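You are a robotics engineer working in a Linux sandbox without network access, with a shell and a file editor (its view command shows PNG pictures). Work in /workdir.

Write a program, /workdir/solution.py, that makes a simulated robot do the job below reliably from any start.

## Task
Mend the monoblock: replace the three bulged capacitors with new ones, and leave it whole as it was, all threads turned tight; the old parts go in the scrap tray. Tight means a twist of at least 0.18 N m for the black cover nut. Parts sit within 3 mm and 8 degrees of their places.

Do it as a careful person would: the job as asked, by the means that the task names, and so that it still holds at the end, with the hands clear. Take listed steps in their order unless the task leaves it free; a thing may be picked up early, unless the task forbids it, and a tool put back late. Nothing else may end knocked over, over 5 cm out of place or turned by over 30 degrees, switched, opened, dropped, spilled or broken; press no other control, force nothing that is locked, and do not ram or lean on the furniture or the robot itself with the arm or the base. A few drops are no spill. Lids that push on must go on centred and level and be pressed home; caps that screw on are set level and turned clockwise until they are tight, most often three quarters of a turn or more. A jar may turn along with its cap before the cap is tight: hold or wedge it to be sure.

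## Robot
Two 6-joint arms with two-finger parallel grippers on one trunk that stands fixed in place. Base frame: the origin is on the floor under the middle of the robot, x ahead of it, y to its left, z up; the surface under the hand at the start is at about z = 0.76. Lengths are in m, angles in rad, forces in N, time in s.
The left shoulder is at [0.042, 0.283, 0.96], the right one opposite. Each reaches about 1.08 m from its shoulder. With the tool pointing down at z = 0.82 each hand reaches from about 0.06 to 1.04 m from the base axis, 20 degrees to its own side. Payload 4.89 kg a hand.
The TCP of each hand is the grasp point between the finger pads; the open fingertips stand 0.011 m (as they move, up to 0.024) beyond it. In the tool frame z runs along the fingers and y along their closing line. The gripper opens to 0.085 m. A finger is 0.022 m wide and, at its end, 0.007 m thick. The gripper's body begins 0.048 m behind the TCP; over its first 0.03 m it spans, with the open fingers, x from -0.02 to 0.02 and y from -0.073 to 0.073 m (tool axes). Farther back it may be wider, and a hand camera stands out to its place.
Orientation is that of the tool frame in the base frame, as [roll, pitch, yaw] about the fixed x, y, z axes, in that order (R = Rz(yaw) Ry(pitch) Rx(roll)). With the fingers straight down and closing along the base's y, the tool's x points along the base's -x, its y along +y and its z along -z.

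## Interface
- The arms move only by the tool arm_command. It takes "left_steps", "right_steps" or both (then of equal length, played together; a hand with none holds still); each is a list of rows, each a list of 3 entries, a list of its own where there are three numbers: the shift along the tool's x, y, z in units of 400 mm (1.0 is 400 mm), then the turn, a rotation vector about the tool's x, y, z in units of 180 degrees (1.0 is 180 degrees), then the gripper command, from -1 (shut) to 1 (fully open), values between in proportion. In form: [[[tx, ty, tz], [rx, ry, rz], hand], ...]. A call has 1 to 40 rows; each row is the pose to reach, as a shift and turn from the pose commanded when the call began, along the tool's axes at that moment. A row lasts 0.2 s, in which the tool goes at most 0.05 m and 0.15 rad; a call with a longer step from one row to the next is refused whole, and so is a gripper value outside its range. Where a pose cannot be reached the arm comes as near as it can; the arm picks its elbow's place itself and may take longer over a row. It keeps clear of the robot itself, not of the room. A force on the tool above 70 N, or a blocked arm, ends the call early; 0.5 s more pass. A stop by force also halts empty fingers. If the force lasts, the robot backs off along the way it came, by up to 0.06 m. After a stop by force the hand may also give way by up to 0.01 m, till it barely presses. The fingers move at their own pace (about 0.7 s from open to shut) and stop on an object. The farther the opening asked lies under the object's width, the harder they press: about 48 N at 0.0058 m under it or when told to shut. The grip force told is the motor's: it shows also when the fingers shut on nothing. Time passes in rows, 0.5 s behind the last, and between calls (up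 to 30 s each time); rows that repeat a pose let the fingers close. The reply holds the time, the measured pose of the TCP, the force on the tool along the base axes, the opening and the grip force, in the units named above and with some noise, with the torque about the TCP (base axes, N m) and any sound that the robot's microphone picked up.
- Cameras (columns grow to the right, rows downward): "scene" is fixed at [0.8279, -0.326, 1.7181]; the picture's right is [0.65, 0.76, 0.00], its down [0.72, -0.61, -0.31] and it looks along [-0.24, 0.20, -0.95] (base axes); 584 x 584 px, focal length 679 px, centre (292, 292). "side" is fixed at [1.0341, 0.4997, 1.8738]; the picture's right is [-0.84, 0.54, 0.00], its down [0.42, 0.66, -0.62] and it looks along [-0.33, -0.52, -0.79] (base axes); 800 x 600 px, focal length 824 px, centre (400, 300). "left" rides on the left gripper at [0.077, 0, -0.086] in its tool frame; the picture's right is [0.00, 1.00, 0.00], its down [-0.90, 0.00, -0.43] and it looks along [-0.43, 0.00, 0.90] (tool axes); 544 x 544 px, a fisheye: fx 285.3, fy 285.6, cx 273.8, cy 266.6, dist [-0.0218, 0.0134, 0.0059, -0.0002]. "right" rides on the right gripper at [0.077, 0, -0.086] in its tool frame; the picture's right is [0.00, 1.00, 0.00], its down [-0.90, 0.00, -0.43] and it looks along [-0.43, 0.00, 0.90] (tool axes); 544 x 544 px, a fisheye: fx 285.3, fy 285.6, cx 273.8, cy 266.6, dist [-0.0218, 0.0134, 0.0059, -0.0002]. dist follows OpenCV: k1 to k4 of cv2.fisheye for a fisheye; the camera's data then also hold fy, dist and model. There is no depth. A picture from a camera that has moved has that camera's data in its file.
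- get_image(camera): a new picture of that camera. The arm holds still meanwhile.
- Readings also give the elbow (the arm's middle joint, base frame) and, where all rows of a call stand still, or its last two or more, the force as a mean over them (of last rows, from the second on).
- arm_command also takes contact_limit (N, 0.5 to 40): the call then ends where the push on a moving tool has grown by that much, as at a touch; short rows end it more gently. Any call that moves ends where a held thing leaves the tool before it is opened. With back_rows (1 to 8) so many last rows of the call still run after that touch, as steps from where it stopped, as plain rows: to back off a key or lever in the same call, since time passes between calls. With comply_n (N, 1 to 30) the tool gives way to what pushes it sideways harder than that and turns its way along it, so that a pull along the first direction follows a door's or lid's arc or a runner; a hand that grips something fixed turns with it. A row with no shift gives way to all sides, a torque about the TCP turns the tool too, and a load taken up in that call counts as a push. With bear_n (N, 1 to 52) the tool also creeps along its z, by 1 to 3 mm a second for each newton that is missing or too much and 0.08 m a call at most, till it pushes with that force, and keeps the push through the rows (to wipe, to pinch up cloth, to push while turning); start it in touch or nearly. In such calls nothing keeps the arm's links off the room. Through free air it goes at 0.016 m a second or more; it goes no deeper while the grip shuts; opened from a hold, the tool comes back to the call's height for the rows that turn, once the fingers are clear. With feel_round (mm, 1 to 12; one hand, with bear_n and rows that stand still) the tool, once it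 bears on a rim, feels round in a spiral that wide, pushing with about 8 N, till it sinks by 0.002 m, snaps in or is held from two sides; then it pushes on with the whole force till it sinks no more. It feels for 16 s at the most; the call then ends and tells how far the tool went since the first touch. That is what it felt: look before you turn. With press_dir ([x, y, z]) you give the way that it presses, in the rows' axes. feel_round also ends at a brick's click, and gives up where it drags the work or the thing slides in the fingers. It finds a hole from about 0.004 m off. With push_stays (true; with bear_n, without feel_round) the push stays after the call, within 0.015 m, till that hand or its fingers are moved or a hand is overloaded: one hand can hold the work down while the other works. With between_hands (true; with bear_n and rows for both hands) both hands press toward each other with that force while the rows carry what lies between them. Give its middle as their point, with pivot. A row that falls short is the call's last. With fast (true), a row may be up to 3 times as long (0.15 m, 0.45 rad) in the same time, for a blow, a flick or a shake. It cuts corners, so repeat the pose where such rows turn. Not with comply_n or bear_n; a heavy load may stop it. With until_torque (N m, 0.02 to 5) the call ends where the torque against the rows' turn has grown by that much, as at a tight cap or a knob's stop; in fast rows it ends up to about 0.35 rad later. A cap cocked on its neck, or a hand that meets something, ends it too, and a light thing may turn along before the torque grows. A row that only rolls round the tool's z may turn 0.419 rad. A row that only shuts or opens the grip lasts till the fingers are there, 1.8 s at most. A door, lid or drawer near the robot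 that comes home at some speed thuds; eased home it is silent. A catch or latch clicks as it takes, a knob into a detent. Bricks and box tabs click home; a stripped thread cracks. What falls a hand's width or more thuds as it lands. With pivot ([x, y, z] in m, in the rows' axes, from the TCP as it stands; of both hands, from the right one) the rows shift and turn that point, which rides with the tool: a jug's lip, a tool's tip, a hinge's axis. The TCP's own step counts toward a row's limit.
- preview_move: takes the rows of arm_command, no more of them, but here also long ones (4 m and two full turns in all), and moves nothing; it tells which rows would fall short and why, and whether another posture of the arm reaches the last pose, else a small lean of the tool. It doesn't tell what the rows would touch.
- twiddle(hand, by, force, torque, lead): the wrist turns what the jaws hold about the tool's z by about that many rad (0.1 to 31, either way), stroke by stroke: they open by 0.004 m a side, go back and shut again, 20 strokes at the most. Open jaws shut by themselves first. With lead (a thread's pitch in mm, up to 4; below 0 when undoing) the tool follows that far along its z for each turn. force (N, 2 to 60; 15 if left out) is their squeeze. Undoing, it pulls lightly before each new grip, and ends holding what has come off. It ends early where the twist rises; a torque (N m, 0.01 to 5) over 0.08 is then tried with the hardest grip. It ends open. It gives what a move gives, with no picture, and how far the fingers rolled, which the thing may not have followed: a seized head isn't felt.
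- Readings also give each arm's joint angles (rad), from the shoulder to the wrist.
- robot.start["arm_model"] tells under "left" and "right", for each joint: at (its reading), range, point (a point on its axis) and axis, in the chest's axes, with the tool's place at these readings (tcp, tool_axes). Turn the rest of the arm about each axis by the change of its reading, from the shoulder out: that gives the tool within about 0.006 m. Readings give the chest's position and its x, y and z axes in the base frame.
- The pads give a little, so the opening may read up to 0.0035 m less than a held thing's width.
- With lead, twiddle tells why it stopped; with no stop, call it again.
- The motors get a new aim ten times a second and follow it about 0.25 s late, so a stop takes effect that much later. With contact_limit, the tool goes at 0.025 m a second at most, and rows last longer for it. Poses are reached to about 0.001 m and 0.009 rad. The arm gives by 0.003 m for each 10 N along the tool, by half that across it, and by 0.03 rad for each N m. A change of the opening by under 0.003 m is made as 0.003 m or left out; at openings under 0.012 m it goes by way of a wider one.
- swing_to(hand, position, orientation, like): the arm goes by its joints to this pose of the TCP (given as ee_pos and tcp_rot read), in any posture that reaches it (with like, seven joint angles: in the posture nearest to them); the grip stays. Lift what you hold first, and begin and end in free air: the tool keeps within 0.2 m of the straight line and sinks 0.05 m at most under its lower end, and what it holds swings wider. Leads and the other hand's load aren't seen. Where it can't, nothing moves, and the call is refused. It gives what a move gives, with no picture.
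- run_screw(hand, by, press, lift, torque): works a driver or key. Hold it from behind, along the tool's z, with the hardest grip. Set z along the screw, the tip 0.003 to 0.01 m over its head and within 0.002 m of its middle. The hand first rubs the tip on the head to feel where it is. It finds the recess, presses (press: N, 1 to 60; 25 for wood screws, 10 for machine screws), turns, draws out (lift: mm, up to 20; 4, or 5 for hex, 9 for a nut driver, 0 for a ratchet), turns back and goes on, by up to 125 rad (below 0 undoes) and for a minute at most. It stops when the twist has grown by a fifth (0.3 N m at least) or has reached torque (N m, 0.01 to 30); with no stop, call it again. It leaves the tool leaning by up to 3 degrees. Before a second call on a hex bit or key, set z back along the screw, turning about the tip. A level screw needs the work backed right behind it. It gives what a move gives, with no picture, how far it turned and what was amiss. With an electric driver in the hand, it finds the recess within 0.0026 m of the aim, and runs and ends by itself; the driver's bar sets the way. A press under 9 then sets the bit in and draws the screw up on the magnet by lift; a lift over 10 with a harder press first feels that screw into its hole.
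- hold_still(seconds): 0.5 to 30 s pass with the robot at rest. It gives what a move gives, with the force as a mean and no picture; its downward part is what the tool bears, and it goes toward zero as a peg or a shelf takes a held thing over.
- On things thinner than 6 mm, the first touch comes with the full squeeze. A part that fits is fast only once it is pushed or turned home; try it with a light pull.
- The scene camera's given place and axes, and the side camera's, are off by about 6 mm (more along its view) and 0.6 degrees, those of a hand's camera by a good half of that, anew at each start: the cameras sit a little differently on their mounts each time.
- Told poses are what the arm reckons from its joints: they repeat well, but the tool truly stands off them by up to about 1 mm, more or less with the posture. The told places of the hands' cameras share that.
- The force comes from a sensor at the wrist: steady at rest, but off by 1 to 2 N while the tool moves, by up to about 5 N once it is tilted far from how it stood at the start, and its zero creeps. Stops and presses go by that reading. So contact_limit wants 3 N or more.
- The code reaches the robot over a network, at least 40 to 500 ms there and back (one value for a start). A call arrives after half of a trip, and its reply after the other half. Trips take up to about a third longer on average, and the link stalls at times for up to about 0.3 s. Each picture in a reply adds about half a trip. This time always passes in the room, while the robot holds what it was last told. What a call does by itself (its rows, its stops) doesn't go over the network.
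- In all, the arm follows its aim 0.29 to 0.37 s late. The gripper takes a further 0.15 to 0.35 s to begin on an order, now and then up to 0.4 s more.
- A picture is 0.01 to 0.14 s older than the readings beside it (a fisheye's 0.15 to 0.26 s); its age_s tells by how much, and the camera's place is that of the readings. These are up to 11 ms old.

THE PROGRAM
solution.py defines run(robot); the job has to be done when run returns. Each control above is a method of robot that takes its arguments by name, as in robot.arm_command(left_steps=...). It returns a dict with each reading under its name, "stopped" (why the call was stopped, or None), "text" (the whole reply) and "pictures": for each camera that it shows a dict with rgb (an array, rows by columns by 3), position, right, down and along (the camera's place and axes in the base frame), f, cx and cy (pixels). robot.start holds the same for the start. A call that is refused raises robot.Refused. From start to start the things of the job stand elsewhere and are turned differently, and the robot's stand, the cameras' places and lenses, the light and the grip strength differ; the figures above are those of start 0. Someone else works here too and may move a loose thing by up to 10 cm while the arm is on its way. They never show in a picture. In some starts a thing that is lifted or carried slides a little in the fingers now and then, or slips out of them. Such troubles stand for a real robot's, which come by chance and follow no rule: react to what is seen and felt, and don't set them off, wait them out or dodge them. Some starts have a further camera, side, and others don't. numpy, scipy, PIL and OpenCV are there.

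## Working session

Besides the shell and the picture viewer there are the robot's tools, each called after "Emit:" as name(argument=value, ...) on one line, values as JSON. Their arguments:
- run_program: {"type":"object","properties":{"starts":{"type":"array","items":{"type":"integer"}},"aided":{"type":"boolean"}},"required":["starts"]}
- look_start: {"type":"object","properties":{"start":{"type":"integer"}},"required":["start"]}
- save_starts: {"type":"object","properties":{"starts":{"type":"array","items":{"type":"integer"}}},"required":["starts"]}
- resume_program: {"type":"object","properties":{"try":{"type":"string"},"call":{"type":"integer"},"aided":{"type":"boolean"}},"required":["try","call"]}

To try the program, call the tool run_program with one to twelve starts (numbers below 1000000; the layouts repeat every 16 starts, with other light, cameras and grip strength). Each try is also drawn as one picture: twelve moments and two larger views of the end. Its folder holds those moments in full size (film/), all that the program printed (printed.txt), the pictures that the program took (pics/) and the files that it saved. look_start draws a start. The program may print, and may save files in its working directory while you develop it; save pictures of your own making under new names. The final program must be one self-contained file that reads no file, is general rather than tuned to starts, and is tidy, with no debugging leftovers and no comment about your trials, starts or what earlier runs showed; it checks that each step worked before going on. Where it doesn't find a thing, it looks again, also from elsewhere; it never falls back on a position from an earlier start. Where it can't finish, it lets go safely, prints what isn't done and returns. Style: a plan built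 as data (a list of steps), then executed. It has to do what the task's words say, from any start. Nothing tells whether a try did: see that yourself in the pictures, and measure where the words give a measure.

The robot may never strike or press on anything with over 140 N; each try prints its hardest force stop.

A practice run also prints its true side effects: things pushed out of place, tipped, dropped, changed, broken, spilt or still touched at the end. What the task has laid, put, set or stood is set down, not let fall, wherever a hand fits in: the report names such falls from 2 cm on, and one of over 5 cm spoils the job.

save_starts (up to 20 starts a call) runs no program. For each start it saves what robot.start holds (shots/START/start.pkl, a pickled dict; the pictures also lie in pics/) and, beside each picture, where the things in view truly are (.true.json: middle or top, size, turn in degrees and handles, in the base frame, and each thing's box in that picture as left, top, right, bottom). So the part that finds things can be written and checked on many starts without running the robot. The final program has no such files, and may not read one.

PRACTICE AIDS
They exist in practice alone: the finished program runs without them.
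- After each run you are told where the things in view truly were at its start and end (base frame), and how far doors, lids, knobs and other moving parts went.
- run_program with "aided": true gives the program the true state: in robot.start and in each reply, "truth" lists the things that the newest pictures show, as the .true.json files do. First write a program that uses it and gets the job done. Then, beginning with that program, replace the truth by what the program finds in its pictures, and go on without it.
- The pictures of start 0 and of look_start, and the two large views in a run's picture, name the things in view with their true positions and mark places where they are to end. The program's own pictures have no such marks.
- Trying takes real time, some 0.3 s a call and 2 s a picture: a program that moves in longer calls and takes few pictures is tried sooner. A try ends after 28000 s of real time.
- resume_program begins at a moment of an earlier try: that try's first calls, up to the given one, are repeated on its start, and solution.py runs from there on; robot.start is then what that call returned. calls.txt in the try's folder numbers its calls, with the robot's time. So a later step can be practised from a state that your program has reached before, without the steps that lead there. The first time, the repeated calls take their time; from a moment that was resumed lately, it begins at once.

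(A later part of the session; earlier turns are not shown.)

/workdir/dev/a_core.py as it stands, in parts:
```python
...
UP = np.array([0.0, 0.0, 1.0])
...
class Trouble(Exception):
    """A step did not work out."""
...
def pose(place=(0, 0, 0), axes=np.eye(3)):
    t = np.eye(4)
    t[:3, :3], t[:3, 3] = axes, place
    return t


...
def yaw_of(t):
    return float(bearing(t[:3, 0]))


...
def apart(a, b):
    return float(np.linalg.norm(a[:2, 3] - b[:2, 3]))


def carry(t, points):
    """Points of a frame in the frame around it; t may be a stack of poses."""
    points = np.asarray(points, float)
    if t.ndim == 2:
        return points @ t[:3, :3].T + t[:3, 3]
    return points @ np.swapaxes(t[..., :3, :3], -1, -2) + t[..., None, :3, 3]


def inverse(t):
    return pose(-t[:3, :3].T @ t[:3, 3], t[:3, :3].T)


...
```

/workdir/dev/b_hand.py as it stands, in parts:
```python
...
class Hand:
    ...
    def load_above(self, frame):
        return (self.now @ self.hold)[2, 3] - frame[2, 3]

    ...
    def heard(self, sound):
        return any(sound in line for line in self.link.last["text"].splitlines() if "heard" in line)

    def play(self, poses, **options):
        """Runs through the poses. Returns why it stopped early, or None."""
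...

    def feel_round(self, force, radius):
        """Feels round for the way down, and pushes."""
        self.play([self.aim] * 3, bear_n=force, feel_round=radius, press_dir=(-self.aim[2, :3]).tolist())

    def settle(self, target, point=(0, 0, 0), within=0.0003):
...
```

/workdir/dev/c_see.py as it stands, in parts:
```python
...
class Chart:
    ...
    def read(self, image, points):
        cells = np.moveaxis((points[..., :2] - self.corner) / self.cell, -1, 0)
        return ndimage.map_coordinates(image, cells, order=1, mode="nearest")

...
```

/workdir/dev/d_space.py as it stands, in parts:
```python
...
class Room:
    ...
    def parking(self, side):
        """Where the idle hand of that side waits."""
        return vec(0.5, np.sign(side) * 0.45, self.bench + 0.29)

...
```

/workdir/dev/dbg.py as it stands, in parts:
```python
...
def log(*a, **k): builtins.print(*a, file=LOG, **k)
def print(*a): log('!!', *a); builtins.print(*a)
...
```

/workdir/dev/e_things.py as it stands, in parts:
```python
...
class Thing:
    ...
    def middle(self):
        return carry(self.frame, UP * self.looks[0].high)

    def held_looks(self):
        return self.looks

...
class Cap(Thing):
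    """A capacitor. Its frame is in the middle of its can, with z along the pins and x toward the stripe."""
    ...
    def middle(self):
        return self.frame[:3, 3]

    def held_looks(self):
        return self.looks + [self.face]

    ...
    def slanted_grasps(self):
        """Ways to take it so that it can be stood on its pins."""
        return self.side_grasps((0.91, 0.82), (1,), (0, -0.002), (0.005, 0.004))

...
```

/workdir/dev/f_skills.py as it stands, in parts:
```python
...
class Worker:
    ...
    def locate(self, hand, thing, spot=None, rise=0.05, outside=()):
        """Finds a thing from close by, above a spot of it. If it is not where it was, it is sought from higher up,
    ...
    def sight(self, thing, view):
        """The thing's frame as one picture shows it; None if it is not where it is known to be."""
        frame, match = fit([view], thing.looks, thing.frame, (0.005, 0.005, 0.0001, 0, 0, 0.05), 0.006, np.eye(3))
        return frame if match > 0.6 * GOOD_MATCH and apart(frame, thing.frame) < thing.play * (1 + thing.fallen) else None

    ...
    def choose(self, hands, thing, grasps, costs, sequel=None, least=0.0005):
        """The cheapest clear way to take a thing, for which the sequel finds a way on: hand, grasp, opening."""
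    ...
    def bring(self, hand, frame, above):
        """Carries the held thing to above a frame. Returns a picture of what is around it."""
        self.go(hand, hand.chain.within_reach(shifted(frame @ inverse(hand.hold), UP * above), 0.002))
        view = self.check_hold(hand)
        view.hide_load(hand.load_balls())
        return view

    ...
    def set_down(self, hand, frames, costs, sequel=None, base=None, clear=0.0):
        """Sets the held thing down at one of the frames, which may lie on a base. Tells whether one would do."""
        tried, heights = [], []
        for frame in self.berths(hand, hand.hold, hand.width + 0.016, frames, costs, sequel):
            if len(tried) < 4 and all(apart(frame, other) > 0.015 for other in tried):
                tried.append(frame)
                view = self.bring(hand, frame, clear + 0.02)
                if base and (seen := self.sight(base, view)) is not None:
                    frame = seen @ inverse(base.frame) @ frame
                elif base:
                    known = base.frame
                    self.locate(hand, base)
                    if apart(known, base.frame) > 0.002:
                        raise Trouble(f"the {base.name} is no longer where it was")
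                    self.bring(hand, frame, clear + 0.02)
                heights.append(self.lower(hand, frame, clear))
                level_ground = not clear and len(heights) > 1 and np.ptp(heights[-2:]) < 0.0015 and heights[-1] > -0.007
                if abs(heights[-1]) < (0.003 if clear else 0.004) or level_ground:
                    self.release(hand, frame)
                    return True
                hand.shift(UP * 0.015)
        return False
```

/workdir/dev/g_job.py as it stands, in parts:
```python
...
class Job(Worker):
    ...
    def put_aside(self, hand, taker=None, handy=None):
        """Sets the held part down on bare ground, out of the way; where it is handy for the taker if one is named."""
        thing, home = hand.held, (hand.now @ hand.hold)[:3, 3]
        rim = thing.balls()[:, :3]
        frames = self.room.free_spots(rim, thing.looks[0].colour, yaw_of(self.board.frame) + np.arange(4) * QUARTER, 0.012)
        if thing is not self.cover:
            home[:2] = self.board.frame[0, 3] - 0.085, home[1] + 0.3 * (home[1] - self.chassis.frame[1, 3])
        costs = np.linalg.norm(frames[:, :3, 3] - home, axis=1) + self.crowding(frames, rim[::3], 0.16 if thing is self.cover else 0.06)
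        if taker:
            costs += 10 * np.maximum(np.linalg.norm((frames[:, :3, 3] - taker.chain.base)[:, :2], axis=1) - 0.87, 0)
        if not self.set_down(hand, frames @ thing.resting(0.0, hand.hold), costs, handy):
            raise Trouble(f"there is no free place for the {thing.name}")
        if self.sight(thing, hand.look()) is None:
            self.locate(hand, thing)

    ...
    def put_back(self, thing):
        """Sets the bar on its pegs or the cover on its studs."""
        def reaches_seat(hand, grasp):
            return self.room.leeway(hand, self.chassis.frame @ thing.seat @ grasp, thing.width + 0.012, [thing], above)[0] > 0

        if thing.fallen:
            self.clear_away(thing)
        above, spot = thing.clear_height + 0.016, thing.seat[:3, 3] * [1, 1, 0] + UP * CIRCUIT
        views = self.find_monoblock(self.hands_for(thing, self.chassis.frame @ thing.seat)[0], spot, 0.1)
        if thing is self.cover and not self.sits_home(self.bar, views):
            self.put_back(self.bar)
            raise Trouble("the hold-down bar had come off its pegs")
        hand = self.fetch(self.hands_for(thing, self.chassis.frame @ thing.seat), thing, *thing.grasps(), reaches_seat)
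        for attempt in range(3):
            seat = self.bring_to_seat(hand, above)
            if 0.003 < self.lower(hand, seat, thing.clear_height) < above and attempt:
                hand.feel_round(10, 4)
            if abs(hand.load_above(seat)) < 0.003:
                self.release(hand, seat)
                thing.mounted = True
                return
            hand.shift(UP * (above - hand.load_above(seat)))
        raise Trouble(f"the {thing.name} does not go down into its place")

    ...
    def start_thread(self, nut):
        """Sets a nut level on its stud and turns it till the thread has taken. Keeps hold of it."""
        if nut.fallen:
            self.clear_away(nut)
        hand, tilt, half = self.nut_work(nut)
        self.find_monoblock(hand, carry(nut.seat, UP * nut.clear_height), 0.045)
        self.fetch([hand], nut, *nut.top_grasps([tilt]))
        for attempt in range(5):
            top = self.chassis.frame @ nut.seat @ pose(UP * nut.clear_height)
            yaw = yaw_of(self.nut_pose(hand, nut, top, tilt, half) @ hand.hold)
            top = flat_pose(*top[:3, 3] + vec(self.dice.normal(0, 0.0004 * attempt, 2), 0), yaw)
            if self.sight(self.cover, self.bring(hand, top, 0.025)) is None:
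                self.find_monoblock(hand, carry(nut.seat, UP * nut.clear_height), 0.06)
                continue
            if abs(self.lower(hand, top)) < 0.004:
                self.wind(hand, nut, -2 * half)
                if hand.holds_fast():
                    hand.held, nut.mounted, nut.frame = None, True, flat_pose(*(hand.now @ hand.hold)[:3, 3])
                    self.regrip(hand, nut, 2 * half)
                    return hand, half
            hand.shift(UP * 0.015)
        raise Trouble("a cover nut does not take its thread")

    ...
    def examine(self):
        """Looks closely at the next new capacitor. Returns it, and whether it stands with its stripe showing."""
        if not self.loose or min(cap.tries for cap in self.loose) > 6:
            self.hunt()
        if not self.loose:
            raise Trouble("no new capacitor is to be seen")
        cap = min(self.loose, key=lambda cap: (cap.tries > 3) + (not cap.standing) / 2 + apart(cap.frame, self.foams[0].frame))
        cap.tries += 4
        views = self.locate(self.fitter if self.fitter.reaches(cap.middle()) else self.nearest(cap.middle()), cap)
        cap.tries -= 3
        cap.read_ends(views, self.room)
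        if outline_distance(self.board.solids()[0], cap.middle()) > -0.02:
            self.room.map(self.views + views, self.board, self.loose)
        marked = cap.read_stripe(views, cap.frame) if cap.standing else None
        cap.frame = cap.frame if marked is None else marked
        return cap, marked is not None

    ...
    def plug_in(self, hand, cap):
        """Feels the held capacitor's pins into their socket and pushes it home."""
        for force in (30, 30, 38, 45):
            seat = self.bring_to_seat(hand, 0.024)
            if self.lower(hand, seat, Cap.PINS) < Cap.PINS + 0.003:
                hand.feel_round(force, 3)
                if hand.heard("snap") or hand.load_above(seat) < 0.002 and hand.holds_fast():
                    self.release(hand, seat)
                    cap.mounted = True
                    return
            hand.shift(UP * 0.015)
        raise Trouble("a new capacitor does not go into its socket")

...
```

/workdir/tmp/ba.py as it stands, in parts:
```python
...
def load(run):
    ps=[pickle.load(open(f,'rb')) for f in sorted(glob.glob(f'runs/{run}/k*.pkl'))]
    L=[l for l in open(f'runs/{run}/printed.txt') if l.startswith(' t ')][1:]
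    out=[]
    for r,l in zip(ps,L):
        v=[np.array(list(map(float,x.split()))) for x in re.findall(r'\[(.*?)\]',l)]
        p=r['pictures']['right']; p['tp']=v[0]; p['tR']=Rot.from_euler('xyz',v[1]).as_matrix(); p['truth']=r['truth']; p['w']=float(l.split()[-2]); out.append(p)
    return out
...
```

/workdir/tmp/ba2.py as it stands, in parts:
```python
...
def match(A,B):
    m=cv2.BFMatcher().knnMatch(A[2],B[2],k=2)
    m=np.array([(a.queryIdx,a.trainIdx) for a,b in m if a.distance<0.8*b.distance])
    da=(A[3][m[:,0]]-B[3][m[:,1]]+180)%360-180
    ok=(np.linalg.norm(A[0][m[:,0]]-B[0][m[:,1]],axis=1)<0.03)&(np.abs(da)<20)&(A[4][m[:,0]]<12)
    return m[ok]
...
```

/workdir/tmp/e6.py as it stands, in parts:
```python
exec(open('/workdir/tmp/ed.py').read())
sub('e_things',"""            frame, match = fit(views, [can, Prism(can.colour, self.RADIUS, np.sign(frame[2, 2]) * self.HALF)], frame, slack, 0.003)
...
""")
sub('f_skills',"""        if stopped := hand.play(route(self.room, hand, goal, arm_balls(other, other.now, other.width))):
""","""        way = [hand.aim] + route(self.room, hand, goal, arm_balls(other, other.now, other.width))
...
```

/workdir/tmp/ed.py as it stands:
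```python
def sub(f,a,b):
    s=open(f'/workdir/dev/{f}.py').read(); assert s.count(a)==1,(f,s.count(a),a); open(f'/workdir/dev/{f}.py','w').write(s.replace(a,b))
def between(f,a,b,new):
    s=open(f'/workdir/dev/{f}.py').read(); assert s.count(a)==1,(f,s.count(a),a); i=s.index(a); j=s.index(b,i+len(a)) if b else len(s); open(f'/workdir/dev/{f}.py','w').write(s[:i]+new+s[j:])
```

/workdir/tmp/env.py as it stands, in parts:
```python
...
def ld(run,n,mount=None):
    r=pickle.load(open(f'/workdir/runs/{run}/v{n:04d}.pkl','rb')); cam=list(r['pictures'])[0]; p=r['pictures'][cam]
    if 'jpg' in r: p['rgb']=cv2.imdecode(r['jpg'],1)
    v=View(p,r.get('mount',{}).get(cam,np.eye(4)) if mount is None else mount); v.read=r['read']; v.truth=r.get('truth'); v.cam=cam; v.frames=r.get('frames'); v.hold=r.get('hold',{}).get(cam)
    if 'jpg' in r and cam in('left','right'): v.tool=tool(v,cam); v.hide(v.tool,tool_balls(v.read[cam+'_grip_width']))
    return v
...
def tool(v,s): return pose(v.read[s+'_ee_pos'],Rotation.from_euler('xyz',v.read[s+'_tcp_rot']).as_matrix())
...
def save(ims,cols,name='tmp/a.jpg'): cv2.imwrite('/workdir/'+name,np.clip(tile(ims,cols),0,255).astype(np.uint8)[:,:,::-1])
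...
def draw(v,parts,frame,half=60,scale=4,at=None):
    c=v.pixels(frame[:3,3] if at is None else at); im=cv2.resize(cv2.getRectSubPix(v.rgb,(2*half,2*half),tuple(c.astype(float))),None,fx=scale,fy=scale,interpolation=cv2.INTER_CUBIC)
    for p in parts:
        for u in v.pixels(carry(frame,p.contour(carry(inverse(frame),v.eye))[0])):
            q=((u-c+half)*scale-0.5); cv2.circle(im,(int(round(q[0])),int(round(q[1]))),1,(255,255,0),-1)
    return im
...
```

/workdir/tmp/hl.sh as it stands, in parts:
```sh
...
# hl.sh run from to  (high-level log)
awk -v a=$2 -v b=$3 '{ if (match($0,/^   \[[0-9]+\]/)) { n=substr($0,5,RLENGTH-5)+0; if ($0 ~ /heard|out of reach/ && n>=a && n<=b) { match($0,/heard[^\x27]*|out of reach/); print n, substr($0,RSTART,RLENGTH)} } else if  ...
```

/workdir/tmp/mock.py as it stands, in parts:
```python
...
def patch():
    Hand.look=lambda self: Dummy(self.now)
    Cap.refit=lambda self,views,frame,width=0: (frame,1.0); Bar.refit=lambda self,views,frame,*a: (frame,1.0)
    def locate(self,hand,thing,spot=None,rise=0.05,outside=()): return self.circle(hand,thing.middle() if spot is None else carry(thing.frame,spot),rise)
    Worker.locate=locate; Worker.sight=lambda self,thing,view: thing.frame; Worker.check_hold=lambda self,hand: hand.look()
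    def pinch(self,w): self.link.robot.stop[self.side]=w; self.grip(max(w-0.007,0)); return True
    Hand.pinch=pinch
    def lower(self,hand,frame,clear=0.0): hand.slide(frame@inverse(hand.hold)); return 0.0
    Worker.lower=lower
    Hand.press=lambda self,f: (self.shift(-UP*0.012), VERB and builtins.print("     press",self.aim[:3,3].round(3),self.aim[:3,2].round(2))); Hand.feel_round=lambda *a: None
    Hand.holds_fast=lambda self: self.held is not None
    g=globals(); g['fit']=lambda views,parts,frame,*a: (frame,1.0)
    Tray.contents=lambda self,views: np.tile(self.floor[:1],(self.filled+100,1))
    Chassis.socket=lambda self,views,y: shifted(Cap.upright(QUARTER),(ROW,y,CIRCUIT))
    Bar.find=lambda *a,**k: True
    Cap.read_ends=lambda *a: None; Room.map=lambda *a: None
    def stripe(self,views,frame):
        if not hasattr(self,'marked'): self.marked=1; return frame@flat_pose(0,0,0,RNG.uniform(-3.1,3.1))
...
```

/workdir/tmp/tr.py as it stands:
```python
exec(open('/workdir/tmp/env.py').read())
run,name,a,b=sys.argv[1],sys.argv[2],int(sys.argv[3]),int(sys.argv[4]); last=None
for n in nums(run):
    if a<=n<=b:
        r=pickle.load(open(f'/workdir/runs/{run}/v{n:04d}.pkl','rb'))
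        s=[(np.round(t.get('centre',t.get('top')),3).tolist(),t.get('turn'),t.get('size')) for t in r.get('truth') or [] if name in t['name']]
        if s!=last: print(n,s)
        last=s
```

```bash
cd /workdir && rm -rf dev_bak4 && cp -r dev dev_bak4 && python3 - <<'EOF'
exec(open('tmp/ed.py').read())
sub('d_space','self.bench + 0.29)','self.bench + 0.34)')
sub('g_job','''            home[:2] = self.board.frame[0, 3] - 0.085, home[1] + 0.3 * (home[1] - self.chassis.frame[1, 3])
''','''            home = 1.4 * self.chassis.middle() - 0.4 * self.tray.middle()
''')
sub('g_job','''        for attempt in range(5):
            top =''','''        for attempt in range(3):
            top =''')
sub('b_hand','''    def feel_round(self, force, radius):
        """Feels round for the way down, and pushes."""
        self.play([self.aim] * 3, bear_n=force, feel_round=radius, press_dir=(-self.aim[2, :3]).tolist())
''','''    def bear(self, force, rows=3, **options):
        """Pushes straight down for a while."""
        self.play([self.aim] * rows, bear_n=force, press_dir=(-self.aim[2, :3]).tolist(), **options)
''')
sub('g_job','hand.feel_round(10, 4)','hand.bear(10, feel_round=4)')
sub('g_job','''                hand.feel_round(force, 3)
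''','''                hand.bear(force, feel_round=3)
                if not hand.heard("snap") and 0 < hand.load_above(seat) < 0.004:
                    hand.bear(force, 8)
''')
EOF
sed -i 's/Hand.feel_round=lambda \*a: None/Hand.bear=lambda *a,**k: None/' tmp/mock.py; cat tmp/mk_all.sh; (V=1 python3 tmp/mock.py 0 1 2 4 7 8 9 > tmp/m1.txt & V=1 python3 tmp/mock.py 3 10 11 12 13 14 15 > tmp/m2.txt; wait); cat tmp/m1.txt tmp/m2.txt | awk '/=== start/{n=0; printf "\n%s", $3} /set /{if(n++<4) {sub(/ +set /,""); sub(/True/,""); gsub(/ +/," "); printf " %s", $0}} /done to|step/{printf " %s", $0}'
```

```text
cd /workdir; (python3 tmp/mock.py 0 1 2 4 7 8 9 > tmp/m1.txt 2>&1 & python3 tmp/mock.py 3 10 11 12 13 14 15 > tmp/m2.txt 2>&1; wait); cat tmp/m1.txt tmp/m2.txt | uniq -c | cut -c5-200

0 right [0.747 0.149 0.773] left [0.707 0.129 0.773] left [0.717 0.239 0.773] left [0.737 0.369 0.761]   done to 16 calls 335 t 741 cpu 35
1 right [0.747 0.101 0.772] left [0.707 0.081 0.772] left [0.707 0.221 0.772] left [0.737 0.341 0.76 ]   done to 16 calls 335 t 740 cpu 29
2 right [0.778 0.13 0.772] left [0.848 0.13 0.772] right [ 0.818 -0.53 0.76 ] right [0.738 0.18 0.772]   done to 16 calls 350 t 772 cpu 29
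4 right [0.778 0.13 0.772] left [0.848 0.13 0.772] right [ 0.818 -0.52 0.76 ] right [0.738 0.18 0.772]   done to 16 calls 349 t 761 cpu 29
7 right [0.777 0.13 0.772] left [0.867 0.13 0.772] right [ 0.817 -0.5 0.76 ] right [0.737 0.18 0.772]   done to 16 calls 351 t 793 cpu 29
8 right [0.798 0.1 0.772] left [0.758 0.08 0.772] left [0.748 0.21 0.772] left [0.788 0.33 0.76 ]   done to 16 calls 361 t 787 cpu 35
9 right [0.708 0.101 0.772] left [0.668 0.081 0.772] left [0.668 0.191 0.772] left [0.688 0.321 0.76 ]   done to 16 calls 348 t 766 cpu 37
3 right [0.768 0.15 0.773] left [0.818 0.13 0.772] left [0.768 0.24 0.772] left [0.788 0.37 0.76 ]   done to 16 calls 335 t 724 cpu 33
10 right [0.749 0.1 0.772] left [0.709 0.08 0.772] left [0.719 0.21 0.772] left [ 0.609 -0.27 0.772]   done to 16 calls 335 t 730 cpu 30
11 right [0.848 0.04 0.772] right [0.848 0.08 0.772] right [ 0.868 -0.62 0.76 ] right [0.808 0.09 0.772]   done to 16 calls 353 t 782 cpu 22
12 right [0.768 0.149 0.772] left [0.818 0.129 0.772] left [0.758 0.259 0.772] left [ 0.668 -0.241 0.772]   done to 16 calls 350 t 780 cpu 33
13 right [0.768 0.15 0.772] left [0.818 0.13 0.772] left [0.768 0.26 0.772] left [ 0.658 -0.27 0.772]   done to 16 calls 339 t 761 cpu 33
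14 right [0.798 0.1 0.772] left [0.758 0.08 0.772] left [0.748 0.22 0.772] left [ 0.658 -0.25 0.772]   done to 16 calls 363 t 784 cpu 29
15 right [0.688 0.141 0.772] left [0.698 0.181 0.772] left [0.718 0.431 0.76 ] left [0.648 0.181 0.772]   done to 16 calls 362 t 800 cpu 35
```

```bash
cd /workdir && python3 - <<'EOF'
exec(open('tmp/ed.py').read())
sub('g_job','''            home = 1.4 * self.chassis.middle() - 0.4 * self.tray.middle()
''','''            home[:2] = self.board.frame[0, 3] - 0.085, home[1] + 0.3 * (home[1] - self.chassis.frame[1, 3])
''')
EOF
(V=1 python3 tmp/mock.py 0 1 2 4 7 8 9 > tmp/m1.txt & V=1 python3 tmp/mock.py 3 10 11 12 13 14 15 > tmp/m2.txt; wait); cat tmp/m1.txt tmp/m2.txt | awk '/=== start/{n=0; printf "\n%s", $3} /set /{if(n++<4) {sub(/ +set /,""); sub(/True/,""); gsub(/ +/," "); printf " %s", $0}} /done to|step/{printf " %s", $0}'; echo; grep -E '^==|^!!|examine|stand |choose new' runs/027_start46/log.txt | sed -E 's/arr[0-9]+//g' | cut -c1-150 | sed -n 10,60p
```

```text
0 right [ 0.617 -0.071 0.773] left [0.617 0.119 0.773] left [0.717 0.219 0.773] left [0.677 0.369 0.761]   done to 16 calls 335 t 746 cpu 34
1 right [ 0.617 -0.189 0.772] left [0.617 0.111 0.772] left [0.707 0.221 0.772] left [0.727 0.101 0.772]   done to 16 calls 335 t 735 cpu 23
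2 right [ 0.718 -0.08 0.772] left [0.718 0.12 0.772] right [ 0.818 -0.53 0.76 ] right [0.708 0.22 0.772]   done to 16 calls 350 t 770 cpu 23
4 right [ 0.718 -0.02 0.772] left [0.718 0.12 0.772] right [ 0.818 -0.52 0.76 ] right [0.708 0.22 0.772]   done to 16 calls 348 t 753 cpu 30
7 right [ 0.717 -0.09 0.772] left [0.717 0.12 0.772] right [ 0.817 -0.5 0.76 ] right [0.707 0.22 0.772]   done to 16 calls 351 t 786 cpu 29
8 right [ 0.668 -0.11 0.772] left [0.668 0.07 0.772] left [0.748 0.21 0.772] left [0.748 0.1 0.772]   done to 16 calls 361 t 790 cpu 39
9 right [ 0.568 -0.189 0.772] left [0.568 0.071 0.772] left [0.668 0.171 0.772] left [0.688 0.321 0.76 ]   done to 16 calls 348 t 761 cpu 41
3 right [0.668 0.01 0.773] left [0.668 0.12 0.772] left [0.768 0.22 0.772] left [0.748 0.37 0.76 ]   done to 16 calls 335 t 730 cpu 33
10 right [ 0.619 -0.21 0.772] left [0.619 0.07 0.772] left [0.719 0.21 0.772] left [0.699 0.1 0.772]   done to 16 calls 335 t 724 cpu 31
11 right [ 0.768 -0.22 0.772] right [0.768 0.03 0.772] right [ 0.868 -0.62 0.76 ] right [0.808 0.09 0.772]   done to 16 calls 351 t 781 cpu 23
12 right [ 0.668 -0.281 0.772] left [0.668 0.119 0.772] left [0.758 0.259 0.772] left [0.748 0.149 0.772]   done to 16 calls 350 t 778 cpu 29
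13 right [ 0.668 -0.07 0.772] left [0.668 0.12 0.772] left [0.768 0.26 0.772] left [0.748 0.15 0.772]   done to 16 calls 339 t 760 cpu 29
14 right [ 0.678 -0.17 0.772] left [0.668 0.07 0.772] left [0.748 0.22 0.772] left [0.748 0.1 0.772]   done to 16 calls 363 t 789 cpu 34
15 right [ 0.618 -0.129 0.772] left [0.618 0.121 0.772] left [0.718 0.431 0.76 ] left [0.658 0.191 0.772]   done to 16 calls 362 t 799 cpu 37
== step 9 fit a new capacitor call 343 wall 1055
   examine -> (new capacitor<0.8428 -0.2838 0.7854 y67.9 z[0.38 0.93 0.  ]> False) 
   choose new capacitor<0.8428 -0.2838 0.7854 y67.9 z[0.38 0.93 0.  ]>   -> None cpu 0.1
   choose new capacitor<0.8428 -0.2838 0.7854 y67.9 z[0.38 0.93 0.  ]>   -> (right <-0.0300 0.0000 0.0000 y90.0 z[1. 0. 0.]> 0.0430) cpu 1.2
   examine -> (new capacitor<0.8290 -0.1809 0.7856 y-39.0 z[ 0.78 -0.63  0.  ]> False) 
   choose new capacitor<0.8290 -0.1809 0.7856 y-39.0 z[ 0.78 -0.63  0.  ]>   -> None cpu 0.2
   choose new capacitor<0.8290 -0.1809 0.7856 y-39.0 z[ 0.78 -0.63  0.  ]>   -> (right <-0.0277 -0.0126 0.0000 y-75.1 z[0.97 0.26 0.  ]> 0.0430) cpu 1
   examine -> (new capacitor<0.7382 -0.1920 0.7857 y-173.3 z[ 0.99  0.12 -0.  ]> False) 
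   choose new capacitor<0.7382 -0.1920 0.7857 y-173.3 z[ 0.99  0.12 -0.  ]>   -> None cpu 0.2
   choose new capacitor<0.7382 -0.1920 0.7857 y-173.3 z[ 0.99  0.12 -0.  ]>   -> (right <-0.0300 0.0000 0.0000 y90.0 z[1. 0. 0.]> 0.0430) cpu 1.5
   examine -> (new capacitor<0.6877 -0.2183 0.7853 y1.0 z[1.   0.02 0.  ]> False) 
   choose new capacitor<0.6877 -0.2183 0.7853 y1.0 z[1.   0.02 0.  ]>   -> (right <-0.0147 -0.0000 -0.0134 y0.0 z[0.79 0.   0.61]> 0.0380) cpu 0.1
   stand right -> False 
   examine -> (new capacitor<0.6860 -0.2185 0.7852 y152.1 z[ 0.88 -0.47 -0.  ]> False) 
   choose new capacitor<0.6860 -0.2185 0.7852 y152.1 z[ 0.88 -0.47 -0.  ]>   -> (right <-0.0147 0.0000 -0.0114 y0.0 z[0.79 0.   0.61]> 0.0380) cpu 0.2
   stand right -> False 
   examine -> (new capacitor<0.6889 -0.3008 0.7844 y-59.6 z[ 0.51 -0.86  0.  ]> False) 
   choose new capacitor<0.6889 -0.3008 0.7844 y-59.6 z[ 0.51 -0.86  0.  ]>   -> (right <-0.0147 -0.0000 -0.0134 y0.0 z[0.79 0.   0.61]> 0.0380) cpu 0.
   stand right -> True 
   examine -> (new capacitor<0.8074 -0.2121 0.7993 y91.8 z[ 0. -0. -1.]> True) 
   choose new capacitor<0.8074 -0.2121 0.7993 y91.8 z[ 0. -0. -1.]>   -> (right <-0.0012 -0.0007 -0.0166 y-150.0 z[0.05 0.03 1.  ]> 0.0380) cpu 0.3
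== step 10 fit a new capacitor call 664 wall 1776
   examine -> (new capacitor<0.8943 0.0087 0.7725 y-110.0 z[-0.34 -0.94  0.  ]> False) 
   choose new capacitor<0.8943 0.0087 0.7725 y-110.0 z[-0.34 -0.94  0.  ]>   -> None cpu 0.1
   choose new capacitor<0.8943 0.0087 0.7725 y-110.0 z[-0.34 -0.94  0.  ]>   -> (right <-0.0298 -0.0039 0.0000 y-82.6 z[0.99 0.13 0.  ]> 0.0430) cpu 1
   examine -> (new capacitor<0.6852 -0.2957 0.7851 y29.4 z[0.87 0.49 0.  ]> False) 
   choose new capacitor<0.6852 -0.2957 0.7851 y29.4 z[0.87 0.49 0.  ]>   -> (right <-0.0147 0.0000 -0.0114 y0.0 z[0.79 0.   0.61]> 0.0380) cpu 0.1
!! fit a new capacitor: the new capacitor slipped out of the fingers
   examine -> (new capacitor<0.7630 -0.2208 0.7851 y-79.3 z[ 0.19 -0.98  0.  ]> False) 
   choose new capacitor<0.7630 -0.2208 0.7851 y-79.3 z[ 0.19 -0.98  0.  ]>   -> None cpu 0.2
   choose new capacitor<0.7630 -0.2208 0.7851 y-79.3 z[ 0.19 -0.98  0.  ]>   -> (right <-0.0300 0.0000 0.0000 y-90.0 z[1. 0. 0.]> 0.0430) cpu 2.0
   examine -> (new capacitor<0.6876 -0.2198 0.7848 y89.0 z[-0.02 -1.   -0.  ]> False) 
   choose new capacitor<0.6876 -0.2198 0.7848 y89.0 z[-0.02 -1.   -0.  ]>   -> (right <-0.0147 0.0000 -0.0114 y0.0 z[0.79 0.   0.61]> 0.0380) cpu 0.2
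!! fit a new capacitor: the new capacitor slipped out of the fingers
   examine -> (new capacitor<0.7058 -0.2220 0.7846 y-95.2 z[-0.09 -1.    0.  ]> False) 
   choose new capacitor<0.7058 -0.2220 0.7846 y-95.2 z[-0.09 -1.    0.  ]>   -> None cpu 0.2
   choose new capacitor<0.7058 -0.2220 0.7846 y-95.2 z[-0.09 -1.    0.  ]>   -> (right <-0.0145 -0.0000 -0.0149 y-180.0 z[0.83 0.   0.56]> 0.0380) cpu
   examine -> (new capacitor<0.6909 -0.2200 0.7850 y92.8 z[ 0.05 -1.   -0.  ]> False) 
   choose new capacitor<0.6909 -0.2200 0.7850 y92.8 z[ 0.05 -1.   -0.  ]>   -> (right <-0.0136 -0.0000 -0.0147 y0.0 z[0.73 0.   0.68]> 0.0380) cpu 0.2
   stand right -> True 
   examine -> (new capacitor<0.8075 -0.2115 0.7997 y92.0 z[ 0. -0. -1.]> True) 
   choose new capacitor<0.8075 -0.2115 0.7997 y92.0 z[ 0. -0. -1.]>   -> (right <-0.0014 -0.0024 -0.0164 y-120.0 z[0.06 0.1  0.99]> 0.0380) cpu 0.2
== step 11 fit a new capacitor call 846 wall 2153
   examine -> (new capacitor<0.6866 -0.1195 0.7859 y-28.8 z[ 0.88 -0.48  0.  ]> False) 
   choose new capacitor<0.6866 -0.1195 0.7859 y-28.8 z[ 0.88 -0.48  0.  ]>   -> (right <-0.0136 0.0000 -0.0127 y0.0 z[0.73 0.   0.68]> 0.0380) cpu 0.2
   stand right -> False 
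   examine -> (new capacitor<0.6885 -0.3001 0.7846 y-28.1 z[ 0.88 -0.47  0.  ]> False) 
   choose new capacitor<0.6885 -0.3001 0.7846 y-28.1 z[ 0.88 -0.47  0.  ]>   -> (right <-0.0147 0.0000 -0.0114 y0.0 z[0.79 0.   0.61]> 0.0380) cpu 0.2
   stand right -> True 
   examine -> (new capacitor<0.8081 -0.2882 0.7997 y-89.7 z[-0. -0. -1.]> True) 
   choose new capacitor<0.8081 -0.2882 0.7997 y-89.7 z[-0. -0. -1.]>   -> (right <0.0010 0.0010 -0.0166 y45.0 z[-0.04 -0.04  1.  ]> 0.0380) cpu 0.3
```

```bash
cd /workdir && for s in 32 33 35 36 37 40 41 46 47; do echo -n "$s: "; grep -B3 'stand .* -> False' runs/027_start$s/log.txt | grep -E 'pic|read_stripe|lower|set_down' | sed -E 's/<[^>]*>//; s/ +/ /g' | tr -d '\n'; echo " picks $(grep -c 'choose new.*-> (' runs/027_start$s/log.txt)"; done
cat > tmp/t12.py <<'EOF'
exec(open('/workdir/tmp/env.py').read())
import re
ims=[]
for run in sorted(glob.glob('runs/027_*')+glob.glob('runs/024_*')):
    L=open(run+'/log.txt').read().split('\n')
    for i,l in enumerate(L):
        m=re.match(r'\s+\[(\d+)\] pic',l)
        if m: n=int(m.group(1))
        if 'stand ' in l and 'False' in l and 'None' in L[i-1]:
            v=ld(run[5:],n); fr=v.tool@v.hold[1]; print(run,n,L[i-2][:90]); ims.append(draw(v,Cap('blue').held_looks(),fr,70,2))
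save(ims[:15],5)
EOF
python3 tmp/t12.py
```

```text
32:  read_stripe -> <0.6397 -0.4333 0.7916 y58.2 z[ 0.85 -0.53 -0. ]>  set_down right arr12 arr12 -> False  set_down right arr6 arr6 -> False  picks 9
33:  picks 8
35:  picks 7
36:  picks 10
37:  picks 8
40:  picks 8
41:  picks 8
46:  lower right 0.0070 -> 0.0052  set_down right arr6 arr6 -> False  lower right 0.0070 -> 0.0066  set_down right arr6 arr6 -> False  lower right 0.0070 -> 0.0079  set_down right arr6 arr6 -> False  picks 17
47:  picks 7
runs/024_start24 445    hold new capacitor match 0.25 shift [0. 0. 0.] turn [0. 0. 0.]
runs/024_start24 447    hold new capacitor match 0.25 shift [0. 0. 0.] turn [0. 0. 0.]
runs/024_start24 449    hold new capacitor match 0.25 shift [0. 0. 0.] turn [0. 0. 0.]
```

```bash
cd /workdir && n=$(grep -n 'stand .* -> False' runs/027_start46/log.txt | head -1 | cut -d: -f1); sed -n "$((n-62)),$((n))p" runs/027_start46/log.txt | grep -E 'hold|stripe|sight|lower|set_down|STOP|stopped' | cut -c1-170; echo; n=$(grep -n 'stand .* -> False' runs/027_start32/log.txt | head -1 | cut -d: -f1); sed -n "$((n-22)),$((n))p" runs/027_start32/log.txt | cut -c1-170 | grep -vE '^   \['
```

```text
   hold new capacitor match 0.55 shift [-0.13  0.04  0.14] turn [ 0.  -0.3  0. ]
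   [469] 914.2 R n14 0.8145 -0.2431 0.8209 y-0.971 F -3.7 -2.1 4.8 Tz -0.46 w 0.0244 21.2 {'contact_limit': 3.0} ["stopped in row 6 (right hand): the force on the tool ch
   lower right <0.8073 -0.2309 0.8005 y-90.0 z[ 0.  0. -1.]> 0.0070 -> 0.0063 
   hold new capacitor match 0.56 shift [-0.18  0.04  0.17] turn [ 0.   -0.34  0.  ]
   sight foam strip<0.8078 -0.2590 0.7729 y-0.1 z[-0.  0.  1.]> -> <0.8080 -0.2603 0.7729 y-0.1 z[-0.  0.  1.]> m0.80
   [478] 925.7 R n14 0.8149 -0.2636 0.8207 y-0.971 F -3.3 -1.3 4.6 Tz -0.37 w 0.0244 21.5 {'contact_limit': 3.0} ["stopped in row 7 (right hand): the force on the tool ch
   lower right <0.8074 -0.2510 0.8005 y-89.9 z[ 0.  0. -1.]> 0.0070 -> 0.0059 
   hold new capacitor match 0.57 shift [-0.16  0.04  0.17] turn [ 0.   -0.33  0.  ]
   sight foam strip<0.8078 -0.2590 0.7729 y-0.1 z[-0.  0.  1.]> -> <0.8080 -0.2602 0.7729 y-0.0 z[-0.  0.  1.]> m0.85
   [487] 937.2 R n14 0.8158 -0.2828 0.8204 y-0.971 F -3.3 -2.2 3.9 Tz -0.44 w 0.0244 21.7 {'contact_limit': 3.0} ["stopped in row 7 (right hand): the force on the tool ch
   lower right <0.8075 -0.2697 0.8005 y-89.8 z[ 0.  0. -1.]> 0.0070 -> 0.0055 
   set_down right arr12 arr12 -> False 
   hold new capacitor match 0.58 shift [-0.22  0.04  0.17] turn [ 0.   -0.35  0.  ]
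   sight foam strip<0.7324 -0.2572 0.7725 y-0.0 z[ 0. -0.  1.]> -> <0.7329 -0.2572 0.7725 y0.1 z[ 0. -0.  1.]> m0.96
   [494] 947.1 R n14 0.7412 -0.2577 0.8206 y-0.969 F -4.0 -1.2 4.9 Tz -0.42 w 0.0244 20.9 {'contact_limit': 3.0} ["stopped in row 8 (right hand): the force on the tool ch
   lower right <0.7329 -0.2452 0.8005 y-89.9 z[-0.  0. -1.]> 0.0070 -> 0.0053 
   hold new capacitor match 0.60 shift [-0.15  0.03  0.16] turn [ 0.   -0.31  0.  ]
   sight foam strip<0.7324 -0.2572 0.7725 y-0.0 z[ 0. -0.  1.]> -> <0.7329 -0.2563 0.7725 y0.3 z[ 0. -0.  1.]> m0.51
   [503] 958.8 R n14 0.7410 -0.2810 0.8206 y-0.969 F -3.6 -2.5 3.7 Tz -0.49 w 0.0244 21.6 {'contact_limit': 3.0} ["stopped in row 8 (right hand): the force on the tool ch
   lower right <0.7330 -0.2683 0.8005 y-89.7 z[-0.  0. -1.]> 0.0070 -> 0.0052 
   set_down right arr6 arr6 -> False 

== step 11 fit a new capacitor call 485 wall 1311
   locate right new capacitor<0.6391 -0.4336 0.7732 y-21.6 z[ 0.85 -0.53  0.01]> ->  
   examine -> (new capacitor<0.6390 -0.4335 0.7732 y-31.7 z[ 0.85 -0.53  0.  ]> False) 
   choose new capacitor<0.6390 -0.4335 0.7732 y-31.7 z[ 0.85 -0.53  0.  ]> arr40 arr40 -> (right <-0.0147 -0.0000 -0.0134 y0.0 z[0.79 0.   0.61]> 0.0380) cpu 0.1
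   sight new capacitor<0.6390 -0.4335 0.7732 y-31.7 z[ 0.85 -0.53  0.  ]> -> <0.6389 -0.4338 0.7732 y-33.8 z[ 0.85 -0.53  0.  ]> m0.59
   hold new capacitor match 0.65 shift [-0.22  0.03  0.76] turn [0.   0.18 0.  ]
   read_stripe <0.6397 -0.4333 0.7916 y60.0 z[ 0.85 -0.53 -0.  ]> -> <0.6397 -0.4333 0.7916 y58.2 z[ 0.85 -0.53 -0.  ]> 
   set_down right arr12 arr12 -> False 
   set_down right arr6 arr6 -> False 
   stand right -> False 
```

```bash
cd /workdir && grep -E 'read_stripe|stand |lower right.*0.0070|hold new' runs/027_start46/log.txt | sed -E 's/ +/ /g; s/hold new capacitor//; s/lower right <[^>]*> 0.0070//' | awk '/read_stripe|stand/{printf "\n%s",substr($0,1,150);next} /match/{printf " m%s",$2;next} {printf "%s",$0}' | cut -c1-260; cat > tmp/t12.py <<'EOF'
exec(open('/workdir/tmp/env.py').read())
import re
ims=[]
for run in ['runs/027_start46']:
    L=open(run+'/log.txt').read().split('\n'); want=0
    for i,l in enumerate(L):
        m=re.match(r'\s+\[(\d+)\] pic',l)
        if m:
            n=int(m.group(1))
        if 'read_stripe' in l and 'hold' in L[i-1] or m and want:
            want=not want
            v=ld(run[5:],n)
            if not v.hold: continue
            fr=v.tool@v.hold[1]; t=min((t for t in v.truth if 'new' in t['name']),key=lambda t:np.linalg.norm(t['centre']-fr[:3,3]))
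            if not want: print(n,carry(fr,UP*0.0035),np.degrees(yaw_of(fr)).round(),{k:x for k,x in t.items() if k not in('name','box')})
            ims.append(draw(v,Cap('blue').held_looks(),fr,80,2))
save(ims[:12],6)
EOF
echo; python3 tmp/t12.py
```

```text
 m0.54 m0.52 m0.40 m0.49
 read_stripe <0.6877 -0.2182 0.8039 y-171.0 z[ 1. 0.02 -0. ]> -> <0.6877 -0.2182 0.8039 y-88.3 z[ 1. 0.02 -0. ]>  m0.53 m0.54  -> 0.0066  m0.52 m0.55  -> 0.0063  m0.56  -> 0.0059  m0.57  -> 0.0055  m0.58  -> 0.0053  m0.60  -> 0.0052 
 stand right -> False  m0.61 m0.56
 read_stripe <0.6863 -0.2193 0.8035 y145.3 z[ 0.88 -0.47 -0. ]> -> <0.6863 -0.2193 0.8035 y-117.6 z[ 0.88 -0.47 -0. ]>  m0.53 m0.49  -> 0.0074  m0.47 m0.50  -> 0.0074  m0.50  -> 0.0072  m0.52  -> 0.0067  m0.52  -> 0.0069  m0.57  -> 0.0066 
 stand right -> False  m0.57 m0.55
 read_stripe <0.6890 -0.3012 0.8032 y-93.7 z[ 0.51 -0.86 0.01]> -> <0.6890 -0.3012 0.8032 y-148.8 z[ 0.51 -0.86 0.01]>  m0.48  -> -0.0021 
 stand right -> True 
 read_stripe <0.8074 -0.2121 0.7993 y0.0 z[ 0. -0. -1.]> -> <0.8074 -0.2121 0.7993 y91.8 z[ 0. -0. -1.]>  m0.54  -> 0.0066  m0.49 m0.58
 read_stripe <0.6855 -0.2952 0.8040 y-19.6 z[0.87 0.49 0. ]> -> <0.6855 -0.2952 0.8040 y-60.6 z[0.87 0.49 0. ]>  m0.53 m0.47
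 read_stripe <0.6869 -0.2205 0.8035 y94.7 z[-0.02 -1. -0. ]> -> <0.6869 -0.2205 0.8035 y-1.0 z[-0.02 -1. -0. ]>  m0.46 m0.37
 read_stripe <0.6907 -0.2202 0.8041 y105.9 z[ 0.04 -1. -0. ]> -> <0.6907 -0.2202 0.8041 y4.4 z[ 0.04 -1. -0. ]>  m0.32  -> -0.0002 
 stand right -> True 
 read_stripe <0.8075 -0.2115 0.7997 y0.0 z[ 0. -0. -1.]> -> <0.8075 -0.2115 0.7997 y92.0 z[ 0. -0. -1.]>  m0.57  -> 0.0072  m0.40
 read_stripe <0.6861 -0.1194 0.8036 y119.6 z[ 0.88 -0.48 -0. ]> -> <0.6861 -0.1194 0.8036 y-118.4 z[ 0.88 -0.48 -0. ]>  m0.51 m0.44  -> 0.0091  m0.42  -> 0.0089  m0.42  -> 0.0085  m0.43  -> 0.0085  m0.45 m0.44  -> 0.0079 
 stand right -> False  m0.47 m0.56
 read_stripe <0.6885 -0.3012 0.8038 y-177.2 z[ 0.88 -0.47 -0. ]> -> <0.6885 -0.3012 0.8038 y-117.6 z[ 0.88 -0.47 -0. ]>  m0.53 m0.58  -> 0.0050  m0.54  -> -0.0022 
 stand right -> True 
 read_stripe <0.8081 -0.2882 0.7997 y-0.0 z[-0. -0. -1.]> -> <0.8081 -0.2882 0.7997 y-89.7 z[-0. -0. -1.]>  m0.71  -> 0.0073 

439 [ 0.807  -0.2116  0.8241] -90.0 {'centre': [0.806, -0.211, 0.824], 'size': [0.025, 0.025, 0.037], 'yaw': 89.0, 'tilt': 1, 'foot_top_z': [0.805, 0.843]}
528 [ 0.8073 -0.2118  0.8251] -90.0 {'centre': [0.807, -0.212, 0.826], 'size': [0.025, 0.025, 0.037], 'yaw': 89.0, 'tilt': 1, 'foot_top_z': [0.807, 0.845]}
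621 [ 0.8076 -0.2116  0.8235] 90.0 {'centre': [0.808, -0.212, 0.825], 'size': [0.025, 0.025, 0.037], 'yaw': -88.0, 'tilt': 1, 'foot_top_z': [0.806, 0.844]}
804 [ 0.8076 -0.2122  0.8241] 90.0 {'centre': [0.808, -0.212, 0.824], 'size': [0.025, 0.025, 0.037], 'yaw': -88.0, 'tilt': 0, 'foot_top_z': [0.806, 0.843]}
861 [ 0.8079 -0.2119  0.8236] -90.0 {'centre': [0.807, -0.212, 0.823], 'size': [0.025, 0.025, 0.037], 'yaw': 89.0, 'tilt': 0, 'foot_top_z': [0.804, 0.842]}
941 [ 0.8073 -0.2127  0.8244] -90.0 {'centre': [0.807, -0.213, 0.825], 'size': [0.025, 0.025, 0.037], 'yaw': 89.0, 'tilt': 1, 'foot_top_z': [0.807, 0.844]}
```

```bash
cd /workdir && python3 - <<'EOF'
exec(open('tmp/ed.py').read())
sub('f_skills','''        tried, heights = [], []
''','''        tried, heights, known, sidesteps = [], [], base and base.frame, (0, 0.001, -0.001, 0.0005)
''')
sub('f_skills','if len(tried) < 4 and all','if len(tried) < len(sidesteps) and all')
sub('f_skills','''                if base and (seen := self.sight(base, view)) is not None:
                    frame = seen @ inverse(base.frame) @ frame
                elif base:
                    known = base.frame
                    self.locate(hand, base)
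                    if apart(known, base.frame) > 0.002:
                        raise Trouble(f"the {base.name} is no longer where it was")
                    self.bring(hand, frame, clear + 0.02)
''','''                if base:
                    if (seen := self.sight(base, view)) is None:
                        self.locate(hand, base)
                        if apart(known, seen := base.frame) > 0.002:
                            raise Trouble(f"the {base.name} is no longer where it was")
                        self.bring(hand, frame, clear + 0.02)
                    frame = seen @ pose((sidesteps[len(heights)], 0, 0)) @ inverse(known) @ frame
''')
EOF
python3 tmp/tr.py 027_start32 'new cap' 0 490 | sed -E 's/, None, \[[^]]*\]//g' | cut -c1-130 | awk '{k=$0; sub(/^[0-9]+ /,"",k); if(!(k in s)){s[k]=1; print}}' | head -24; cat tmp/track.py; python3 tmp/track.py runs/027_* 2>&1 | cut -c1-200 | head -40
```

```text
1 [([0.645, -0.253, 0.784]), ([0.845, -0.189, 0.778]), ([0.646, -0.161, 0.784])]
86 [([0.645, -0.253, 0.785]), ([0.845, -0.189, 0.778]), ([0.646, -0.161, 0.785])]
353 [([0.645, -0.253, 0.785]), ([0.637, -0.44, 0.793]), ([0.646, -0.161, 0.785])]
364 [([0.645, -0.253, 0.785]), ([0.642, -0.435, 0.772]), ([0.646, -0.161, 0.785])]
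376 [([0.645, -0.253, 0.803]), ([0.642, -0.435, 0.772]), ([0.646, -0.161, 0.785])]
378 [([0.757, -0.24, 0.825]), ([0.642, -0.435, 0.772]), ([0.646, -0.161, 0.785])]
389 [([0.758, -0.239, 0.796]), ([0.642, -0.435, 0.772]), ([0.646, -0.161, 0.785])]
407 [([0.762, 0.032, 0.83]), ([0.642, -0.435, 0.772]), ([0.646, -0.161, 0.785])]
418 [([0.76, 0.032, 0.806]), ([0.642, -0.435, 0.772]), ([0.646, -0.161, 0.785])]
435 [([0.76, 0.032, 0.806]), ([0.642, -0.435, 0.772]), ([0.646, -0.161, 0.804])]
437 [([0.76, 0.032, 0.806]), ([0.642, -0.435, 0.772]), ([0.758, -0.163, 0.824])]
448 [([0.76, 0.032, 0.806]), ([0.642, -0.435, 0.772]), ([0.758, -0.164, 0.796])]
469 [([0.76, 0.032, 0.806]), ([0.642, -0.435, 0.772]), ([0.759, -0.01, 0.83])]
481 [([0.76, 0.032, 0.806]), ([0.642, -0.435, 0.772]), ([0.76, -0.01, 0.806])]
exec(open('/workdir/tmp/env.py').read())
# true moves of the chassis/board/tray between pictures
for run in sys.argv[1:]:
    last={}; print('==',run)
    for n in nums(run):
        r=pickle.load(open(f'runs/{run}/v{n:04d}.pkl','rb'))
        for t in r.get('truth') or []:
            if t['name'] in('monoblock chassis','teal job board','scrap tray') and 'centre' in t:
                p=np.array(t['centre'][:2]+[t.get('yaw',0)/1000])
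                k=t['name']
                if k in last and np.abs(p-last[k][1]).max()>0.0025: print('  ',k,last[k][0],'->',n,((p-last[k][1])*1000).round())
                if k not in last or np.abs(p-last[k][1]).max()>0.0025: last[k]=(n,p)
                else: last[k]=(n,last[k][1])
== runs/027_start32
== runs/027_start33
== runs/027_start35
== runs/027_start36
== runs/027_start37
== runs/027_start40
== runs/027_start41
== runs/027_start43
== runs/027_start46
== runs/027_start47
```

```bash
cd /workdir && python3 - <<'EOF'
exec(open('tmp/ed.py').read())
sub('g_job','''        """Looks closely at the next new capacitor. Returns it, and whether it stands with its stripe showing."""
''','''        """Looks closely at the handiest new capacitor. Returns it, and whether it stands with its stripe showing."""
        def effort(cap):
            moves = 0 if cap.standing else 1 if self.choose([self.fitter], cap, *cap.slanted_grasps(), least=0.0015) else 2
            return 3 * (cap.tries > 3) + moves + apart(cap.frame, self.foams[0].frame)

''')
sub('g_job','''key=lambda cap: (cap.tries > 3) + (not cap.standing) / 2 + apart(cap.frame, self.foams[0].frame))''','''key=effort)''')
EOF
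cat > tmp/track2.py <<'EOF'
import pickle,glob,sys,numpy as np
# things that moved while no hand was within 6 cm of them and that are not held
for run in sys.argv[1:]:
    last=None; out=[]
    for f in sorted(glob.glob(run+'/v*.pkl')):
        try: r=pickle.load(open(f,'rb'))
        except Exception: continue
        T=[(t['name'],np.array(t['centre'])) for t in r.get('truth') or [] if 'centre' in t]
        if last and not r.get('hold') and not last[1]:
            for name in set(n for n,_ in T):
                a=[p for n,p in last[0] if n==name]; b=[p for n,p in T if n==name]
                if len(a)==len(b):
                    for p,q in zip(a,b):
                        if np.linalg.norm(p-q)>0.012 and name not in('block battery','insulating tape'): out.append('%s@%s %s->%s'%(name,f[-8:-4],p,q))
        last=(T,r.get('hold'))
    print(run,out)
EOF
python3 tmp/track2.py runs/027_* runs/020_* runs/019_* | sed -E 's/ +/ /g' | cut -c1-420
```

```text
runs/027_start32 []
runs/027_start33 ['bulged capacitor@0616 [ 0.679 -0.418 0.788]->[ 0.716 -0.416 0.789]', 'bulged capacitor@0616 [ 0.716 -0.416 0.789]->[ 0.77 -0.391 0.794]']
runs/027_start35 ['bulged capacitor@0589 [ 0.819 -0.321 0.789]->[ 0.732 -0.318 0.789]', 'bulged capacitor@0589 [ 0.732 -0.318 0.789]->[ 0.773 -0.323 0.789]']
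runs/027_start36 ['new capacitor@0519 [0.74 0.022 0.785]->[0.726 0.051 0.785]']
runs/027_start37 []
runs/027_start40 ['bulged capacitor@0619 [ 0.737 -0.367 0.789]->[ 0.817 -0.418 0.789]']
runs/027_start41 ['black cover nut@0673 [0.568 0.071 0.779]->[ 0.253 -0.809 0.012]']
runs/027_start43 []
runs/027_start46 []
runs/027_start47 ['bulged capacitor@0761 [ 0.75 -0.309 0.789]->[ 0.776 -0.306 0.789]', 'bulged capacitor@0761 [ 0.685 -0.353 0.789]->[ 0.75 -0.309 0.789]']
runs/020_start0 ['monoblock chassis@0404 [ 0.738 -0.007 0.813]->[ 0.702 -0.04 0.813]']
runs/020_start10 ['bulged capacitor@0613 [ 0.757 -0.417 0.789]->[ 0.678 -0.412 0.789]', 'bulged capacitor@0632 [ 0.757 -0.417 0.789]->[ 0.678 -0.412 0.789]']
runs/020_start11 ['bulged capacitor@0263 [ 0.91 -0.068 0.806]->[ 0.91 -0.152 0.806]']
runs/020_start12 []
runs/020_start14 []
runs/020_start15 ['new capacitor@0467 [0.779 0.152 0.785]->[0.762 0.235 0.785]']
runs/020_start2 ['bulged capacitor@0420 [ 0.875 -0.344 0.793]->[ 0.779 -0.331 0.789]', 'bulged capacitor@0436 [ 0.779 -0.331 0.789]->[ 0.875 -0.344 0.793]', 'new capacitor@0443 [ 0.738 -0.036 0.785]->[0.754 0.029 0.785]', 'bulged capacitor@0509 [ 0.875 -0.344 0.793]->[ 0.779 -0.331 0.789]', 'bulged capacitor@0534 [ 0.779 -0.331 0.789]->[ 0.875 -0.344 0.793]']
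runs/020_start3 ['new capacitor@0338 [ 0.731 -0.142 0.785]->[ 0.661 -0.157 0.785]']
runs/020_start4 ['new capacitor@0471 [0.86 0.032 0.806]->[0.865 0.001 0.805]', 'monoblock chassis@0471 [ 0.838 -0.006 0.813]->[ 0.844 -0.038 0.813]']
runs/020_start7 ['bulged capacitor@0946 [ 0.713 -0.293 0.789]->[ 0.792 -0.29 0.789]', 'bulged capacitor@1026 [ 0.712 -0.293 0.789]->[ 0.79 -0.29 0.789]']
runs/020_start9 ['black cover nut@0664 [0.569 0.071 0.779]->[0.581 0.066 0.779]']
runs/019_start0 []
runs/019_start1 []
runs/019_start11 []
runs/019_start13 ['new capacitor@0421 [ 0.689 -0.153 0.785]->[ 0.695 -0.24 0.785]', 'bulged capacitor@0697 [ 0.821 -0.316 0.789]->[ 0.772 -0.317 0.789]', 'bulged capacitor@0705 [ 0.821 -0.316 0.789]->[ 0.772 -0.317 0.789]']
runs/019_start2 []
runs/019_start5 []
runs/019_start6 []
runs/019_start8 []
```

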